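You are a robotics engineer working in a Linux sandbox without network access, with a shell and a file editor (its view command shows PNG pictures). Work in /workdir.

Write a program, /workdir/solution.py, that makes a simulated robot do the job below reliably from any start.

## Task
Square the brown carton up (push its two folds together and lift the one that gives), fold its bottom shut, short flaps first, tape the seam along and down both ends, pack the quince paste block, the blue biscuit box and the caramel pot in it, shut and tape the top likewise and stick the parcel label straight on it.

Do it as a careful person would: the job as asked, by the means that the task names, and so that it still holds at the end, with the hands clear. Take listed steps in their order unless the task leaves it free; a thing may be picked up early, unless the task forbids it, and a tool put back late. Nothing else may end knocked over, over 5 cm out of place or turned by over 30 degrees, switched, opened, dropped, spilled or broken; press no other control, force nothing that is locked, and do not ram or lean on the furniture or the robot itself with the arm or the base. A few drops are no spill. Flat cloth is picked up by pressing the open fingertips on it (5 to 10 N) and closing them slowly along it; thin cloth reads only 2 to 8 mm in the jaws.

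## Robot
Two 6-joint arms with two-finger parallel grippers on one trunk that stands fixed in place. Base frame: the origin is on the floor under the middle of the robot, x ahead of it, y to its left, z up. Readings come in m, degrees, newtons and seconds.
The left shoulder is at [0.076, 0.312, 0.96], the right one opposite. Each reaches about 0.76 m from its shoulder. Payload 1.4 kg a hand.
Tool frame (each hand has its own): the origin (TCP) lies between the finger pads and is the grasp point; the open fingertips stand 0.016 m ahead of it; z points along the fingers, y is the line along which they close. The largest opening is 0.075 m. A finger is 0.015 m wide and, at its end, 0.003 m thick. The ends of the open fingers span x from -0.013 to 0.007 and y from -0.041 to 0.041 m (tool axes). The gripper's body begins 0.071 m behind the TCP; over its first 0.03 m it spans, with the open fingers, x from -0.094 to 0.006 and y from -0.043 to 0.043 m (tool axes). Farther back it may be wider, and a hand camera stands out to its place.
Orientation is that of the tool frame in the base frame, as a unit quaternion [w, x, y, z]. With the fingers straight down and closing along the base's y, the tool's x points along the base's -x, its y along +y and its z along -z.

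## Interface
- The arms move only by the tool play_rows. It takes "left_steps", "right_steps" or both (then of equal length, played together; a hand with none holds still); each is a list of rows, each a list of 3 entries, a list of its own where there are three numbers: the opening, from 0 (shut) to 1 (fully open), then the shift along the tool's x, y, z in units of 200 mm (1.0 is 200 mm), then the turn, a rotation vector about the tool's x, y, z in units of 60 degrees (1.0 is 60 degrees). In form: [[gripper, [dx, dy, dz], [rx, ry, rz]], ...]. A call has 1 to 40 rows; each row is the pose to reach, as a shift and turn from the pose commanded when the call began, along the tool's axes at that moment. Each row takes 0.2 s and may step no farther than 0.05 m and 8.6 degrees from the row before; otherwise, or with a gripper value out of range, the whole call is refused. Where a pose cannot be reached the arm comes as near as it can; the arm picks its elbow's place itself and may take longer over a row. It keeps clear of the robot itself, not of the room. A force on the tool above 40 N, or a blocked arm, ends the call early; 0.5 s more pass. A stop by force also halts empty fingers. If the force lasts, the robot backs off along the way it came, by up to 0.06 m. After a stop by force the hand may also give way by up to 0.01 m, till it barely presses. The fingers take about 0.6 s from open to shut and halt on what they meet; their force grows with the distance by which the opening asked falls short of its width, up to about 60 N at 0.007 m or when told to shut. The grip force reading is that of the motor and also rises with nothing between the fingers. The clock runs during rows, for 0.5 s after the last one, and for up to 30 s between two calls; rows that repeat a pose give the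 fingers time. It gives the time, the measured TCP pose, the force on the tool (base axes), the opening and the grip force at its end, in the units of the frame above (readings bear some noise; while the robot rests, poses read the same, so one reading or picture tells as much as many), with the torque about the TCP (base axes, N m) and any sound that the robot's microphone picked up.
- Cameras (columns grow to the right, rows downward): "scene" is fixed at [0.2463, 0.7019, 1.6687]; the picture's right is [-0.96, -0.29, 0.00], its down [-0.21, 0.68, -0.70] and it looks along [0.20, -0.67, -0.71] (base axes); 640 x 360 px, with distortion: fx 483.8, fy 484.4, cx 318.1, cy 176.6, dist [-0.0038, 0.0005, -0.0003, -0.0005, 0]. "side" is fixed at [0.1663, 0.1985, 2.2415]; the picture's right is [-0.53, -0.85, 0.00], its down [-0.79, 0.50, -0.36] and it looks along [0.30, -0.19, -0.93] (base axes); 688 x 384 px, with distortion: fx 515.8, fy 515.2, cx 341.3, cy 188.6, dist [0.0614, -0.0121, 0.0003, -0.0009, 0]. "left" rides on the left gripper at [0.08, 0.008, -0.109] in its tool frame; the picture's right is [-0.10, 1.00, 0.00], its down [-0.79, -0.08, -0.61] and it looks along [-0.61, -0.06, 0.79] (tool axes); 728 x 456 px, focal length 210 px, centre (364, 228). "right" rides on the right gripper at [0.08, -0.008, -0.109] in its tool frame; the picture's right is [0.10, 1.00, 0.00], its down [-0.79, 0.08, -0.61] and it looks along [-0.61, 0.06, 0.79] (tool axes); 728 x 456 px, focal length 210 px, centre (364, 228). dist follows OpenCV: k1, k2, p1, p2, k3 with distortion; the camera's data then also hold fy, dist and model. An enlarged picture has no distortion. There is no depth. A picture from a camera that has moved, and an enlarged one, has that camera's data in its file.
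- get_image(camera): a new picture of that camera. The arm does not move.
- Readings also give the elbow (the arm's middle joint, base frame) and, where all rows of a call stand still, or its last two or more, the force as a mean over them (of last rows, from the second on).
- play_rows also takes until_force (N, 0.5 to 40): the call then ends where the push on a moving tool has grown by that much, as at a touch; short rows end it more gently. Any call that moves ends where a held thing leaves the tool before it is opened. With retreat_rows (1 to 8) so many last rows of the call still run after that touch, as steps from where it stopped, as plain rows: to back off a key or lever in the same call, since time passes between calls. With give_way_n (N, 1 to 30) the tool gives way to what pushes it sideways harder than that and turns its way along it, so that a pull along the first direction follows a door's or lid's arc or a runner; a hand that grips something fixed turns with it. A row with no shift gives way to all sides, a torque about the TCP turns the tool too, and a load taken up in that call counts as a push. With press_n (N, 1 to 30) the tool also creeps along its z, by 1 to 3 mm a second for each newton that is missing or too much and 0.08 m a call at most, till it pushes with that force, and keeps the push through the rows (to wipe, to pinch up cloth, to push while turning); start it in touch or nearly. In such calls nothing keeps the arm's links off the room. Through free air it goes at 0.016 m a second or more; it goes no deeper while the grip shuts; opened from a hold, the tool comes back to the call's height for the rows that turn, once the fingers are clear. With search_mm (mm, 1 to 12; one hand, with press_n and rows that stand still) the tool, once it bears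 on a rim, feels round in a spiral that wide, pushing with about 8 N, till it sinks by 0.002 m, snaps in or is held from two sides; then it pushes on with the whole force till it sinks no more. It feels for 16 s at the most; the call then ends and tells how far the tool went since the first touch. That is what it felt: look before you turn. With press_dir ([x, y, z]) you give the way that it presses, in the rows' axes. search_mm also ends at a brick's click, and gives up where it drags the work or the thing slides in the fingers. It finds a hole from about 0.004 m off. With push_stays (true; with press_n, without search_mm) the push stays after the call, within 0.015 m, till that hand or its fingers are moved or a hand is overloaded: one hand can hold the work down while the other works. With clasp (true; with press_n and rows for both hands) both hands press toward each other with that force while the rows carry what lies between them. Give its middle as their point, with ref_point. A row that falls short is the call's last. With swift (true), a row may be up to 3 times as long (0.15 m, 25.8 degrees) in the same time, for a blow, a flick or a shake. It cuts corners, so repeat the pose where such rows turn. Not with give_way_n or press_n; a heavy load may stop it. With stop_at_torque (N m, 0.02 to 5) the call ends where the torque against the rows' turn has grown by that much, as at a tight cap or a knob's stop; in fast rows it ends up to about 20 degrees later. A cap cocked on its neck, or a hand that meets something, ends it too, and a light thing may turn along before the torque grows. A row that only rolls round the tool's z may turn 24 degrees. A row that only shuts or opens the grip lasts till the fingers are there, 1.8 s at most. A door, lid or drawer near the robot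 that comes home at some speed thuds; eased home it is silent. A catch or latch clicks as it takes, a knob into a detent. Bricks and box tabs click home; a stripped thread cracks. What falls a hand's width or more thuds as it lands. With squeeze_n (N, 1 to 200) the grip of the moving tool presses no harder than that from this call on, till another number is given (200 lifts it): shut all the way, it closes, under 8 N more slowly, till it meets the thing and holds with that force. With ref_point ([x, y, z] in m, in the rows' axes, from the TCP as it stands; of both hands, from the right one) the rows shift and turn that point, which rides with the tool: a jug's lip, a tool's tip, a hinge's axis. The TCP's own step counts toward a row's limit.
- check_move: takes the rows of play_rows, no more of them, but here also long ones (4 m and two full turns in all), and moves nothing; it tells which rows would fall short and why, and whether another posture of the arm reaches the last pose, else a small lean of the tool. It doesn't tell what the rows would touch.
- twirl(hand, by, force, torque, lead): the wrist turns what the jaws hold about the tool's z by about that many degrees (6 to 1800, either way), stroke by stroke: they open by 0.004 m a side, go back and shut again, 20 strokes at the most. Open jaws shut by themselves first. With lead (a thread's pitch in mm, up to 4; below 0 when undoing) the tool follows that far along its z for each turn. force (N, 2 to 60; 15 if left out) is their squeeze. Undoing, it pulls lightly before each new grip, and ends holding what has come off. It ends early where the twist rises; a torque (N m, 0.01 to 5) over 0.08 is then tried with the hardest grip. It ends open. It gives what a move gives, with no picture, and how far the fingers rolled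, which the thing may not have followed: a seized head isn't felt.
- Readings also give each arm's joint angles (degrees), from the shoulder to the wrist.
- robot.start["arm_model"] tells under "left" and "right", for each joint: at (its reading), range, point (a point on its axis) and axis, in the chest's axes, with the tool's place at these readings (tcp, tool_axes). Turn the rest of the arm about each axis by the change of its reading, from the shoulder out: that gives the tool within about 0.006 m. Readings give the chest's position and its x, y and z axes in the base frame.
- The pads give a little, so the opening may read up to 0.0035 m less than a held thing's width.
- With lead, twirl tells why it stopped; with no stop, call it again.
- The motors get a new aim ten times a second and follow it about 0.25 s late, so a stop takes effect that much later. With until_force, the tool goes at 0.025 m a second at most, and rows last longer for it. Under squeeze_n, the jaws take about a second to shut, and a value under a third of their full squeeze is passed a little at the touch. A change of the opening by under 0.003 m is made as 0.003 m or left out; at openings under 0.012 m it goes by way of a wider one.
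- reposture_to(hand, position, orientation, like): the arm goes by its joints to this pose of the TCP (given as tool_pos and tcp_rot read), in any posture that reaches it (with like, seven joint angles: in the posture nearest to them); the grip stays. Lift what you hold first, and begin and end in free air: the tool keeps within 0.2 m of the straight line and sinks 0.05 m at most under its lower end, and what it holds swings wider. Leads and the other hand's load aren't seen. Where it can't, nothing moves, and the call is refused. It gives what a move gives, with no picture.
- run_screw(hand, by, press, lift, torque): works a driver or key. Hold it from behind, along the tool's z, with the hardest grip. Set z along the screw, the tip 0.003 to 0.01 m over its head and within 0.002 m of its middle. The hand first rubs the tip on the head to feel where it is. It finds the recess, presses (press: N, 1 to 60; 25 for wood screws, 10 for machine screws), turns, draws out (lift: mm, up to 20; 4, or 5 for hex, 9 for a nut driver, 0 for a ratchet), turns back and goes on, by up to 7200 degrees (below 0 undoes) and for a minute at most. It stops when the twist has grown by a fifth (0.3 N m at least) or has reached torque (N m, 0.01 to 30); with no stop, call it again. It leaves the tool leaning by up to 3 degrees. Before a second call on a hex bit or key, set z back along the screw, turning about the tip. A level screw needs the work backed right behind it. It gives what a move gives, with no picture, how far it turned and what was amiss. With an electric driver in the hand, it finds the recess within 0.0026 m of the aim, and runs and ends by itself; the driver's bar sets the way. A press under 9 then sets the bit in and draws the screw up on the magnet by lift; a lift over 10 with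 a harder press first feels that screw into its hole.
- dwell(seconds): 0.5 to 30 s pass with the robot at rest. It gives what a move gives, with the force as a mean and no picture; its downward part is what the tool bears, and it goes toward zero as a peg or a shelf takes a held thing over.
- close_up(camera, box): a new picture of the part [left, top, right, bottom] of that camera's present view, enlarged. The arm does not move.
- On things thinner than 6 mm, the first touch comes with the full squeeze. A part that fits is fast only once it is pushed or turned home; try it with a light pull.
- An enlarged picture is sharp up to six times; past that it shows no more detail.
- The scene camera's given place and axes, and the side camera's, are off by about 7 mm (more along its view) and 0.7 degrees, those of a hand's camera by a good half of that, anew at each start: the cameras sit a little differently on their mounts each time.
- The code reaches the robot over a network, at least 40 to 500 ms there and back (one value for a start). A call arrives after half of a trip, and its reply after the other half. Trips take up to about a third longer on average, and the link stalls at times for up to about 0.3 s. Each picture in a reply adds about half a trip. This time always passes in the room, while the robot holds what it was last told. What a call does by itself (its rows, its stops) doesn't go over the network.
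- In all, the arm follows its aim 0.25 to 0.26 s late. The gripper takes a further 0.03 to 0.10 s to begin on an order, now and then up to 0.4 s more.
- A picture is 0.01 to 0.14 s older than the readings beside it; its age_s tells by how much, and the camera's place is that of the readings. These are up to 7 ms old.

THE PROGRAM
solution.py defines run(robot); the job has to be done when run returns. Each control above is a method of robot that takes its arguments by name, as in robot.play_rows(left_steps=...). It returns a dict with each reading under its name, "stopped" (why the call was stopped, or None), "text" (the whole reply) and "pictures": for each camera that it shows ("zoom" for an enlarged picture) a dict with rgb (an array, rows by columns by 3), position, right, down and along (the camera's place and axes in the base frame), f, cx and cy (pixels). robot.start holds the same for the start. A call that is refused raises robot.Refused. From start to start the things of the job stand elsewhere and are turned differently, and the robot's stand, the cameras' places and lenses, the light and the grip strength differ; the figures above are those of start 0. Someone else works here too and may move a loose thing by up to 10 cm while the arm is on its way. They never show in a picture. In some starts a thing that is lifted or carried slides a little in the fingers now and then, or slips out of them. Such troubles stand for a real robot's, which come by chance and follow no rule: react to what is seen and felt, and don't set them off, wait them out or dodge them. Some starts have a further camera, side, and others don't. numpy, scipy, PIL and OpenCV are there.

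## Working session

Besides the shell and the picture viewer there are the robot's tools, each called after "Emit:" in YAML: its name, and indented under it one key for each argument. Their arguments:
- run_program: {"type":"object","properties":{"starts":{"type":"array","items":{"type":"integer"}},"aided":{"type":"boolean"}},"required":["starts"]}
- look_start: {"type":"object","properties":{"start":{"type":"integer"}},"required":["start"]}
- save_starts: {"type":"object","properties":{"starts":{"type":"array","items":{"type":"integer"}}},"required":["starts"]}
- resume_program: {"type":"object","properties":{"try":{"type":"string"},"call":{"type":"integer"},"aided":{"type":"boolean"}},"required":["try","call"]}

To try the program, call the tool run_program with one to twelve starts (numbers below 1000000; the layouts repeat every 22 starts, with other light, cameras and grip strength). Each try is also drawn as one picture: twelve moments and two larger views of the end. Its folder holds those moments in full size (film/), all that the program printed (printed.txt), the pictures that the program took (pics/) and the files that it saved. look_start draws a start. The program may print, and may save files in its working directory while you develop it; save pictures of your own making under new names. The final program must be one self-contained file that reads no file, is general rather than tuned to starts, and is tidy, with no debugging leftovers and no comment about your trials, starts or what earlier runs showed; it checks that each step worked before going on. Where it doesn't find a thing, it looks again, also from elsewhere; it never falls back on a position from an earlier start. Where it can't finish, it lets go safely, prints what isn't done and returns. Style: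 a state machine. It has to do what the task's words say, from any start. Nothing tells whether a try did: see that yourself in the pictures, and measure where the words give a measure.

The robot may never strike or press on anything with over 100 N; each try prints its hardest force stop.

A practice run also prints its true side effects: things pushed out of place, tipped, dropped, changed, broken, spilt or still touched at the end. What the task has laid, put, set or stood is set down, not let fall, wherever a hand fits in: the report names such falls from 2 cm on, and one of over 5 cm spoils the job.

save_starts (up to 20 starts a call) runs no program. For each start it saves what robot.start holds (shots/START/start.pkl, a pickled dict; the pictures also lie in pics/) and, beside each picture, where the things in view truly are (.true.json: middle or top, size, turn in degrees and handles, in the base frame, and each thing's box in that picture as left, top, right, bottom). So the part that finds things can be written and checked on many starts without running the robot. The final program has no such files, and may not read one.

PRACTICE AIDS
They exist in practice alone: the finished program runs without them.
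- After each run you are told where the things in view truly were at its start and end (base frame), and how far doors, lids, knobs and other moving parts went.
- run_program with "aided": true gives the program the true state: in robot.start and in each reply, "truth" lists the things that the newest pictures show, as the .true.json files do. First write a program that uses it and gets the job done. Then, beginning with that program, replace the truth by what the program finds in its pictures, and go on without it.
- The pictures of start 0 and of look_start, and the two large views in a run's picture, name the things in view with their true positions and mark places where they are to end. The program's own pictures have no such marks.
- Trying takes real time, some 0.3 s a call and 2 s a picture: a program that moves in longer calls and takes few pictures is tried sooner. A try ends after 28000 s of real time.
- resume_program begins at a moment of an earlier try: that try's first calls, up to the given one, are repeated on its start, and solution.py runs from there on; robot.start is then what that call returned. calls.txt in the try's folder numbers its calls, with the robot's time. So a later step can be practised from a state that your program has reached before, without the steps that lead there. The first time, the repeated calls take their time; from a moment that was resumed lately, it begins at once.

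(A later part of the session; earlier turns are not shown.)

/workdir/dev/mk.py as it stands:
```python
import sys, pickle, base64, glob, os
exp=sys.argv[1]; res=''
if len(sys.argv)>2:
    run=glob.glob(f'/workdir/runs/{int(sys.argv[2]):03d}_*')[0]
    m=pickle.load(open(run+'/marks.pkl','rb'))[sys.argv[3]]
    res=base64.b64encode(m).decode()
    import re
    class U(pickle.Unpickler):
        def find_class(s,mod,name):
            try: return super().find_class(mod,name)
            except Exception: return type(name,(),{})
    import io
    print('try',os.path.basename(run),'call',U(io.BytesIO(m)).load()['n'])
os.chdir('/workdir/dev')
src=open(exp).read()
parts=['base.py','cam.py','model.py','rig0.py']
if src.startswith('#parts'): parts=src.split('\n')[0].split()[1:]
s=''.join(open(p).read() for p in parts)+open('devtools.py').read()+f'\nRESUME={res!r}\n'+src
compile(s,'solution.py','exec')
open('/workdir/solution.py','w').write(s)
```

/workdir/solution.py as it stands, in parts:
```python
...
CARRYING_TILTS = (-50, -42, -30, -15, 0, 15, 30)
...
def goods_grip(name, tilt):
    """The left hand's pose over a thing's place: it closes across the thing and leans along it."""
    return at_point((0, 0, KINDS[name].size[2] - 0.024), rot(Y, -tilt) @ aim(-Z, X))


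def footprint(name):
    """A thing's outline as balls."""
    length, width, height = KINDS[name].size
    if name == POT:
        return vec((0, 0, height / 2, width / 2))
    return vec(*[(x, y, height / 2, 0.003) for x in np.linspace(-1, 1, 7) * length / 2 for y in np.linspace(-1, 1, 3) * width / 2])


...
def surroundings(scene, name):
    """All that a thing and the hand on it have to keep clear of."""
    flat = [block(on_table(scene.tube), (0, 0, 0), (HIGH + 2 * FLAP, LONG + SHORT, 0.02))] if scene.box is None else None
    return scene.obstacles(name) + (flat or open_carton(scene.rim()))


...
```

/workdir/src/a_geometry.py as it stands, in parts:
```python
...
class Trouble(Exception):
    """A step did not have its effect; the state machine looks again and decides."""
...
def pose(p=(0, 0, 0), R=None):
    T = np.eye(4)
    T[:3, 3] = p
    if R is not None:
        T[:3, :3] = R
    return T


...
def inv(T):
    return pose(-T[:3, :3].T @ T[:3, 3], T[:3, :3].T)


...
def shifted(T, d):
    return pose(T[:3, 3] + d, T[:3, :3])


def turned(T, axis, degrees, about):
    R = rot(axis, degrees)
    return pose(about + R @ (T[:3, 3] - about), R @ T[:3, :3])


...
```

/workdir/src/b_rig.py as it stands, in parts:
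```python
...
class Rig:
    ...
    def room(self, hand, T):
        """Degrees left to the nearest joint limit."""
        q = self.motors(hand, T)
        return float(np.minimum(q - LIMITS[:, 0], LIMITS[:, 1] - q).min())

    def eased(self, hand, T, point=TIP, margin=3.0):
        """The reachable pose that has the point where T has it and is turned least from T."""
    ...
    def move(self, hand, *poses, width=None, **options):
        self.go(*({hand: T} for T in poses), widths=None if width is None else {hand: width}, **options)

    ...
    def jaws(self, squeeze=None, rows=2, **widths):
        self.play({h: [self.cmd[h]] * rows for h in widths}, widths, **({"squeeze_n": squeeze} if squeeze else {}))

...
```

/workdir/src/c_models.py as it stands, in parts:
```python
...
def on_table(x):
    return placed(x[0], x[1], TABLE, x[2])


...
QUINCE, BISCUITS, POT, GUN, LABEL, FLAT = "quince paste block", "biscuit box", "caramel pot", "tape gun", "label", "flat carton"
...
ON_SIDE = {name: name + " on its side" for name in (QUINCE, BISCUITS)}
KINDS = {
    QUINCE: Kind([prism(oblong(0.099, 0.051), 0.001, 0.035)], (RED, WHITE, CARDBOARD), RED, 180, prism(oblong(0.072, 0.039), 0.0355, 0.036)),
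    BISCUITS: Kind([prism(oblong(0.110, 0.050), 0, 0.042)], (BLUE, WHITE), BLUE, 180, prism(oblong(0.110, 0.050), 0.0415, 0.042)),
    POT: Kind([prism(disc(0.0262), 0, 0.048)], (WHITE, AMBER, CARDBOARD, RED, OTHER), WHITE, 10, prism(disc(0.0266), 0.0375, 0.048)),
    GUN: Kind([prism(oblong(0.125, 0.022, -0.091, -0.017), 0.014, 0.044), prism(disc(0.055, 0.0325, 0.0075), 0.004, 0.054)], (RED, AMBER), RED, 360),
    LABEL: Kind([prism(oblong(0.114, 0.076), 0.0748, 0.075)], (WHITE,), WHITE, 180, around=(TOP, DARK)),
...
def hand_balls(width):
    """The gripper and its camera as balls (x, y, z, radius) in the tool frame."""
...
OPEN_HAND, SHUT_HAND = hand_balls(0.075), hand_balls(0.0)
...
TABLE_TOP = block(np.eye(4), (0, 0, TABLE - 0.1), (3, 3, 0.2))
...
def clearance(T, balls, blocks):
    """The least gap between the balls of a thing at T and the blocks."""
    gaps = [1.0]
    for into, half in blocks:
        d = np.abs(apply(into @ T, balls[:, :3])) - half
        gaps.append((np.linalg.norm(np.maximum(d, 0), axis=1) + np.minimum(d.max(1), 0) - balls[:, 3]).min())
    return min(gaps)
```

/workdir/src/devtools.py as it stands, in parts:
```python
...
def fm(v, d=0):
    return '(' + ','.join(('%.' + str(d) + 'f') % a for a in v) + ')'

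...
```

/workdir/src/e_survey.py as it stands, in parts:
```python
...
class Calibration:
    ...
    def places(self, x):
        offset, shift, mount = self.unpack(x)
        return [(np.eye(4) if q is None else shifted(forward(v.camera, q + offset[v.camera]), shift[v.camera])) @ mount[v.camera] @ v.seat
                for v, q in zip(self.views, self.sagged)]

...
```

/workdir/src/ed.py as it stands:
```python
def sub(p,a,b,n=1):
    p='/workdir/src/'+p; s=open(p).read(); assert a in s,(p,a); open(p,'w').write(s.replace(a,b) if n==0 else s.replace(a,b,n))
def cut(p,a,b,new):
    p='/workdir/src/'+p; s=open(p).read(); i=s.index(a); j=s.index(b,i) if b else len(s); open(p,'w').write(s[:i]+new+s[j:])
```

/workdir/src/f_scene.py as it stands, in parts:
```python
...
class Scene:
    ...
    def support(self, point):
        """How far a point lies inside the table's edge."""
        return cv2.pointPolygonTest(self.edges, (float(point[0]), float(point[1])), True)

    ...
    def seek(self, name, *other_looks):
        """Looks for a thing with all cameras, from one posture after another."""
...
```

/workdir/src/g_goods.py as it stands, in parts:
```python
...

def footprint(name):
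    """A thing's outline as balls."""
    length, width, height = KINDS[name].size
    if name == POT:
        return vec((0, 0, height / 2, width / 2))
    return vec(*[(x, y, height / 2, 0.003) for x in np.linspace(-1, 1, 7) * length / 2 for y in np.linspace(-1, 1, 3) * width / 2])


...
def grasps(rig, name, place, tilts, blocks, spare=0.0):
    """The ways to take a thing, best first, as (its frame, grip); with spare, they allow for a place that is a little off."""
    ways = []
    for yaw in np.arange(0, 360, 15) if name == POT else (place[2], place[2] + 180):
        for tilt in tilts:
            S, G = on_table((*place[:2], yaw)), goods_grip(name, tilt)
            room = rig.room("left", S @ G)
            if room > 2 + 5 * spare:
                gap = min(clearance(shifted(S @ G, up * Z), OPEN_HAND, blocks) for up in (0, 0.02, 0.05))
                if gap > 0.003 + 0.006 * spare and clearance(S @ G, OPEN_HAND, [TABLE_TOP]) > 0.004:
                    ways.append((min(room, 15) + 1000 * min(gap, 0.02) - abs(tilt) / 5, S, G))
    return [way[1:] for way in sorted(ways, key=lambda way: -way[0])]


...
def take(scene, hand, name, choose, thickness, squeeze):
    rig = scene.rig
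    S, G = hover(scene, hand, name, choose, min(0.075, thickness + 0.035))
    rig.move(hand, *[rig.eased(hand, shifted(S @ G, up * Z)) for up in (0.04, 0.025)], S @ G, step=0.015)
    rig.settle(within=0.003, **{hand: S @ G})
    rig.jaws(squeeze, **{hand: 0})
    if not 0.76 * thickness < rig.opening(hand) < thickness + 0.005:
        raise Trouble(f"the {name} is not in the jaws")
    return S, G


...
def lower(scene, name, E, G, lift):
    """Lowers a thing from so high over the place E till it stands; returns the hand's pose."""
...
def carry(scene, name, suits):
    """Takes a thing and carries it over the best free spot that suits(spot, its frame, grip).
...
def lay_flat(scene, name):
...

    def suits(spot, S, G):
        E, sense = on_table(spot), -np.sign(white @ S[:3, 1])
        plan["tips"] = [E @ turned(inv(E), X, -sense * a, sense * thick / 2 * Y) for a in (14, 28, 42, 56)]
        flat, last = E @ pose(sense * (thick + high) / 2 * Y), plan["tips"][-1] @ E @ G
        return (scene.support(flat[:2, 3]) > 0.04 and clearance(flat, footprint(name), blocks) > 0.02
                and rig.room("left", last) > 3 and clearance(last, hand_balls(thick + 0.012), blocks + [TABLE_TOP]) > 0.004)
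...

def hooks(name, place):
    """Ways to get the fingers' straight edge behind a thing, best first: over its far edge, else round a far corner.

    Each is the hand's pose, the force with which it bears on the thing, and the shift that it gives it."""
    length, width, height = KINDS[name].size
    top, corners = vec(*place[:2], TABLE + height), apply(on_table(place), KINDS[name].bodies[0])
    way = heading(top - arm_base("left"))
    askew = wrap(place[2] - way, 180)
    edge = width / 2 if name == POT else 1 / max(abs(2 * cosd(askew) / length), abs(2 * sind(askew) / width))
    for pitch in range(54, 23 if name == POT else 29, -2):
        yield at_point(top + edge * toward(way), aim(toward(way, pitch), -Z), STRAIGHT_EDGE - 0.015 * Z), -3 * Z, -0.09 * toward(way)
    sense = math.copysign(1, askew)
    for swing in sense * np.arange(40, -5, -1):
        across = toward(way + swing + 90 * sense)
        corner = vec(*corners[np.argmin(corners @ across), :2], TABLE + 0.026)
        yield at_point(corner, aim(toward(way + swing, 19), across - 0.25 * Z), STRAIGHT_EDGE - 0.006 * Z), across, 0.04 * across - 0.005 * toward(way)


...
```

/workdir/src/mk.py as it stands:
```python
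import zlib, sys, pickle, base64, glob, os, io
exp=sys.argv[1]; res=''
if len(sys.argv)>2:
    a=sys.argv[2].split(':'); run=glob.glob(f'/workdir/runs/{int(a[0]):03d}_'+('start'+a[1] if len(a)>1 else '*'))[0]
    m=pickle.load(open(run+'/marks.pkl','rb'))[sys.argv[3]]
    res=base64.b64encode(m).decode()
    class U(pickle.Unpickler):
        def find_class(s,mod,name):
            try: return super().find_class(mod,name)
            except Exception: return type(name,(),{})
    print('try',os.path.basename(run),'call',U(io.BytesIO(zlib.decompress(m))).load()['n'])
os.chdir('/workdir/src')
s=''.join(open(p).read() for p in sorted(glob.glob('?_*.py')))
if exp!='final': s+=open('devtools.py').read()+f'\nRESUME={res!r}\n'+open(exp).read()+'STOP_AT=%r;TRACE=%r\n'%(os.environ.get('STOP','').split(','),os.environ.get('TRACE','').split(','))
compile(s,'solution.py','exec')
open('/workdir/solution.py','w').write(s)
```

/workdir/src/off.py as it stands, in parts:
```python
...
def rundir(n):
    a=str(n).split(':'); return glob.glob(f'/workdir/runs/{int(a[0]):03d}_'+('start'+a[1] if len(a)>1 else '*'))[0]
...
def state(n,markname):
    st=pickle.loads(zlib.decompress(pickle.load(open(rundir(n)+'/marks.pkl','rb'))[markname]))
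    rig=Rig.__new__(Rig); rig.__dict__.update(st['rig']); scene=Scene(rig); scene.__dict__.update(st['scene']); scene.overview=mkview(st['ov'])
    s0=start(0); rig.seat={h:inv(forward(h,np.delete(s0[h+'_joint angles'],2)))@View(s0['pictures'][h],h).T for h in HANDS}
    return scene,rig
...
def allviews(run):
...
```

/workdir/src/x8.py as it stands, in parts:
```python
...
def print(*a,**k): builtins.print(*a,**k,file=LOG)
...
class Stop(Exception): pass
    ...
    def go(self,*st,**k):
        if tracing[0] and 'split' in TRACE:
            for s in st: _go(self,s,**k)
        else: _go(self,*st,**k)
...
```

```bash
cd /workdir/src; grep MARK ../runs/093_start10/log.txt | head -4; cat > /tmp/a.py <<'E'
exec(open('/workdir/src/off.py').read())
import sys
m=[k for k in pickle.load(open(rundir('93:10')+'/marks.pkl','rb')) if k.startswith('recover')][1]
scene,rig=state('93:10',m); look=ON_SIDE[QUINCE]
print({k:fm(v*(1000,1000,1)) for k,v in scene.places.items()})
blocks=surroundings(scene,look); place=scene.places[look]
print('gap',clearance(on_table(place),footprint(look),blocks), scene.support((.5,.33)))
for w in (.075,.06,.05):
    print(w,[(t,int(rig.room('left',S@G)),int(1000*min(clearance(shifted(S @ G, up * Z), hand_balls(w), blocks) for up in (0, 0.02, 0.05)))) for S in (on_table(place),on_table(place+(0,0,180))) for t in CARRYING_TILTS for G in [goods_grip(look,t)]])
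E
python3 /tmp/a.py
```

```text
MARK clear95 t127
MARK recover137 t168
MARK recover180 t200
MARK recover218 t228
{'label': '(648,44,-5)', 'tape gun': '(516,-502,-4)', 'caramel pot': '(292,333,180)', 'biscuit box': '(501,232,-64)', 'quince paste block on its side': '(555,281,-54)'}
gap 0.019537116303200982 0.11800000071525574
0.075 [(-50, -76, 2), (-42, -55, 2), (-30, -24, 1), (-15, -12, 0), (0, -6, 0), (15, -2, -5), (30, 0, -5), (-50, 47, -3), (-42, 55, -2), (-30, 58, -1), (-15, 41, 1), (0, 14, 1), (15, -34, 2), (30, -71, 2)]
0.06 [(-50, -76, 10), (-42, -55, 9), (-30, -24, 8), (-15, -12, 7), (0, -6, 5), (15, -2, 2), (30, 0, 1), (-50, 47, 3), (-42, 55, 4), (-30, 58, 5), (-15, 41, 7), (0, 14, 8), (15, -34, 9), (30, -71, 9)]
0.05 [(-50, -76, 14), (-42, -55, 14), (-30, -24, 13), (-15, -12, 12), (0, -6, 9), (15, -2, 6), (30, 0, 5), (-50, 47, 6), (-42, 55, 9), (-30, 58, 10), (-15, 41, 11), (0, 14, 13), (15, -34, 13), (30, -71, 14)]
```

```bash
cd /workdir/src; cat > /tmp/e.py <<'E'
from ed import *
sub('g_goods.py','''    ways = []
    for yaw in np.arange(0, 360, 15)''','''    ways, hand = [], hand_balls(opening_for(KINDS[name].size[1]))
    for yaw in np.arange(0, 360, 15)''')
sub('g_goods.py','gap = min(clearance(shifted(S @ G, up * Z), OPEN_HAND, blocks)','gap = min(clearance(shifted(S @ G, up * Z), hand, blocks)')
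sub('g_goods.py','clearance(S @ G, OPEN_HAND, [TABLE_TOP]) > 0.004','clearance(S @ G, hand, [TABLE_TOP]) > 0.004')
sub('g_goods.py','min(0.075, thickness + 0.035))','opening_for(thickness))')
sub('g_goods.py','''def footprint(name):''','''def opening_for(thickness):
    return float(np.clip(thickness + 0.025, 0.057, 0.075))


def footprint(name):''')
E
PYTHONPATH=. python3 /tmp/e.py; STOP=drag,square python3 mk.py x8.py 93:10 recover137
```

```text
try 093_start10 call 137
```

Emit:
resume_program:
  try: "093_start10"
  call: 137
  aided: true

```text
start 10: the program ran to its end; ended at 310 s after 164 calls; force stops 0; side effects: none; picture: runs/094_start10/film.png
truly, at the start (base frame, m): brown carton middle [0.455, -0.154, 0.742], turned -81.0 degrees; quince paste block middle [0.459, 0.045, 0.758], turned -88.0 degrees; brown carton inside top [0.411, -0.161, 0.813], turned -81.0 degrees; blue biscuit box middle [0.495, 0.232, 0.761], turned -64.0 degrees; caramel pot middle [0.326, 0.126, 0.764], turned -66.0 degrees; parcel label middle [0.642, 0.044, 0.815], turned -95.0 degrees; brown carton left bottom flap middle [0.368, -0.133, 0.748], turned to 0.0 degrees (shut 90.0, open 0.0); brown carton front bottom flap middle [0.37, -0.168, 0.742], turned to 0.0 degrees (shut 90.0, open 0.0); brown carton left wall middle [0.45, -0.119, 0.748], turned to 2.0 degrees (shut 90.0, open 0.0); brown carton back bottom flap middle [0.393, -0.306, 0.751], turned to 0.0 degrees (shut 90.0, open 0.0); brown carton right bottom flap middle [0.403, -0.34, 0.744], turned to -0.0 degrees (shut 90.0, open 0.0); brown carton back wall middle [0.478, -0.292, 0.751], turned to 178.0 degrees (shut 90.0, open 0.0); brown carton left top flap middle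 [0.531, -0.106, 0.748], turned to 0.0 degrees (shut 90.0, open 0.0); brown carton front top flap middle [0.541, -0.14, 0.742], turned to 0.0 degrees (shut 90.0, open 0.0); brown carton right wall middle [0.484, -0.327, 0.744], turned to 2.0 degrees (shut 90.0, open 0.0); brown carton back top flap middle [0.563, -0.278, 0.751], turned to 0.0 degrees (shut 90.0, open 0.0)
truly, at the end (base frame, m): brown carton middle [0.455, -0.154, 0.742], turned -81.0 degrees; quince paste block middle [0.556, 0.346, 0.758], turned -62.0 degrees; brown carton inside top [0.411, -0.161, 0.813], turned -81.0 degrees; blue biscuit box middle [0.494, 0.232, 0.761], turned -60.0 degrees; caramel pot middle [0.285, 0.334, 0.764], turned 69.0 degrees; parcel label middle [0.642, 0.044, 0.815], turned -95.0 degrees; brown carton back bottom flap middle [0.393, -0.306, 0.751], turned to 0.0 degrees (shut 90.0, open 0.0); brown carton right bottom flap middle [0.403, -0.34, 0.744], turned to -0.0 degrees (shut 90.0, open 0.0); brown carton back wall middle [0.478, -0.292, 0.751], turned to 178.0 degrees (shut 90.0, open 0.0); brown carton right wall middle [0.484, -0.327, 0.744], turned to 2.0 degrees (shut 90.0, open 0.0); brown carton front bottom flap middle [0.37, -0.168, 0.742], turned to 0.0 degrees (shut 90.0, open 0.0); brown carton left bottom flap middle [0.368, -0.133, 0.748], turned to 0.0 degrees (shut 90.0, open 0.0); red tape gun middle [0.506, -0.501, 0.769], turned -5.0 degrees; brown carton back top flap middle [0.563, -0.278, 0.751], turned to 0.0 degrees (shut 90.0, open 0.0); brown carton left wall middle [0.45, -0.119, 0.748], turned to 2.0 degrees (shut 90.0, open 0.0); brown carton right top flap middle [0.565, -0.313, 0.744], turned to -0.0 degrees (shut 90.0, open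 0.0)
truly, parts that move: brown carton left bottom flap turns from 90 (shut) to 0 (open) degrees: 0 at the start, 0 to 0 on the way, 0 at the end; brown carton front bottom flap turns from 90 (shut) to 0 (open) degrees: 0 at the start, 0 to 0 on the way, 0 at the end; brown carton left wall turns from 90 (shut) to 0 (open) degrees: 2 at the start, 2 to 2 on the way, 2 at the end; brown carton back bottom flap turns from 90 (shut) to 0 (open) degrees: 0 at the start, 0 to 0 on the way, 0 at the end; brown carton right bottom flap turns from 90 (shut) to 0 (open) degrees: -0 at the start, -0 to -0 on the way, -0 at the end; brown carton back wall turns from 90 (shut) to 0 (open) degrees: 178 at the start, 178 to 178 on the way, 178 at the end; brown carton left top flap turns from 90 (shut) to 0 (open) degrees: 0 at the start, 0 to 0 on the way, 0 at the end; brown carton front top flap turns from 90 (shut) to 0 (open) degrees: 0 at the start, 0 to 0 on the way, 0 at the end
recover recover !217[the quince paste block can't be laid flat] recover recover
[]
```

```bash
cd /workdir/src; grep -v '^ *$' ../runs/094_start10/log.txt | cut -c1-170 | head -20; cat > /tmp/a.py <<'E'
exec(open('/workdir/src/off.py').read())
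D,I=allviews('94:10'); last=None
for n in sorted(D):
    t=D[n][2].get('quince paste block')
    if t and (t['centre'],t['tilt'])!=last: last=t['centre'],t['tilt']; print(n,t['centre'],t['yaw'],t['tilt'])
E
python3 /tmp/a.py
```

```text
MARK recover137 t168
   carry q (580,365,90) 0.02
   grip q (-9,1,6) 0.80 T(-11,5,10)tilt91
   C(293,334,180)e(8,-0,0) B(501,232,-63)e(7,-0,-3)
MARK recover197 t225
   at trouble L p(342,273,1066) e(0,1,-3) 0.5d F(-1,-0,-0) o46.8 | R p(324,-332,1092) e(-0,2,2) 0.5d F(-0,1,0) o45.1
 T: sq2.0  p(455,-154,814) x(0.99,0.16,0.00) y(-0.16,0.99,0.00)
recover: the quince paste block can't be laid flat
MARK recover225 t245
   carry q (600,365,-60) 0.02
   grip q (4,1,3) 0.70 T(0,-2,7)tilt91
   C(293,334,180)e(8,0,0) B(500,232,-60)e(6,-0,-0) Q(563,346,-62)e(7,-0,0)
MARK recover279 t300
   C(292,333,180)e(7,-1,0) B(500,232,-60)e(6,0,-0) Q(563,346,-62)e(7,0,0)
   tube (474,-224,10,2) e (8,-1,0,0) tilt0 a0.97
MARK drag301 t309
139 [0.55, 0.282, 0.766] -53.0 90
184 [0.569, 0.35, 0.785] -90.0 91
193 [0.584, 0.37, 0.766] -78.0 90
265 [0.592, 0.366, 0.778] -60.0 91
275 [0.556, 0.346, 0.758] -62.0 0
```

```bash
cd /workdir/src; cat > /tmp/e.py <<'E'
from ed import *
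cut('g_goods.py','''    def suits(spot, S, G):
        E, sense''','def hooks','''    def suits(spot, S, G, up):
        E, sense = on_table(spot), -np.sign(up @ S[:3, 1])
        plan["tips"] = [E @ turned(inv(E), X, -sense * a, sense * thick / 2 * Y) for a in (15, 30, 44, 58)]
        flat, last = E @ pose(sense * (thick + high) / 2 * Y), plan["tips"][-1] @ E @ G
        return (scene.support(flat[:2, 3]) > 0.04 and clearance(flat, footprint(name), blocks) > 0.02
                and rig.room("left", last) > 3 and clearance(last, hand_balls(thick + 0.01), blocks + [TABLE_TOP]) > 0.004)
    held = carry(scene, look, lambda *way: suits(*way, white)) or carry(scene, look, lambda *way: suits(*way, -white))
    if not held:
        raise Trouble(f"the {name} can't be laid flat")
    P = lower(scene, look, *held)
    rig.move("left", *[tip @ P for tip in plan["tips"]], turn=5)
    P = plan["tips"][-1] @ P
    P = shifted(P, 0.012 * np.sign(P[2, 1]) * P[:3, 1])
    back = P @ pose(-0.06 * Z)
    rig.jaws(left=thick + 0.008)
    rig.go({"left": P, "width": {"left": thick + 0.032}}, step=0.004)
    rig.move("left", rig.eased("left", back), rig.eased("left", shifted(back, 0.12 * Z)), step=0.012)
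    scene.seek(name, look)


''')
E
PYTHONPATH=. python3 /tmp/e.py; python3 mk.py x8.py
```

```text
(no output)
```

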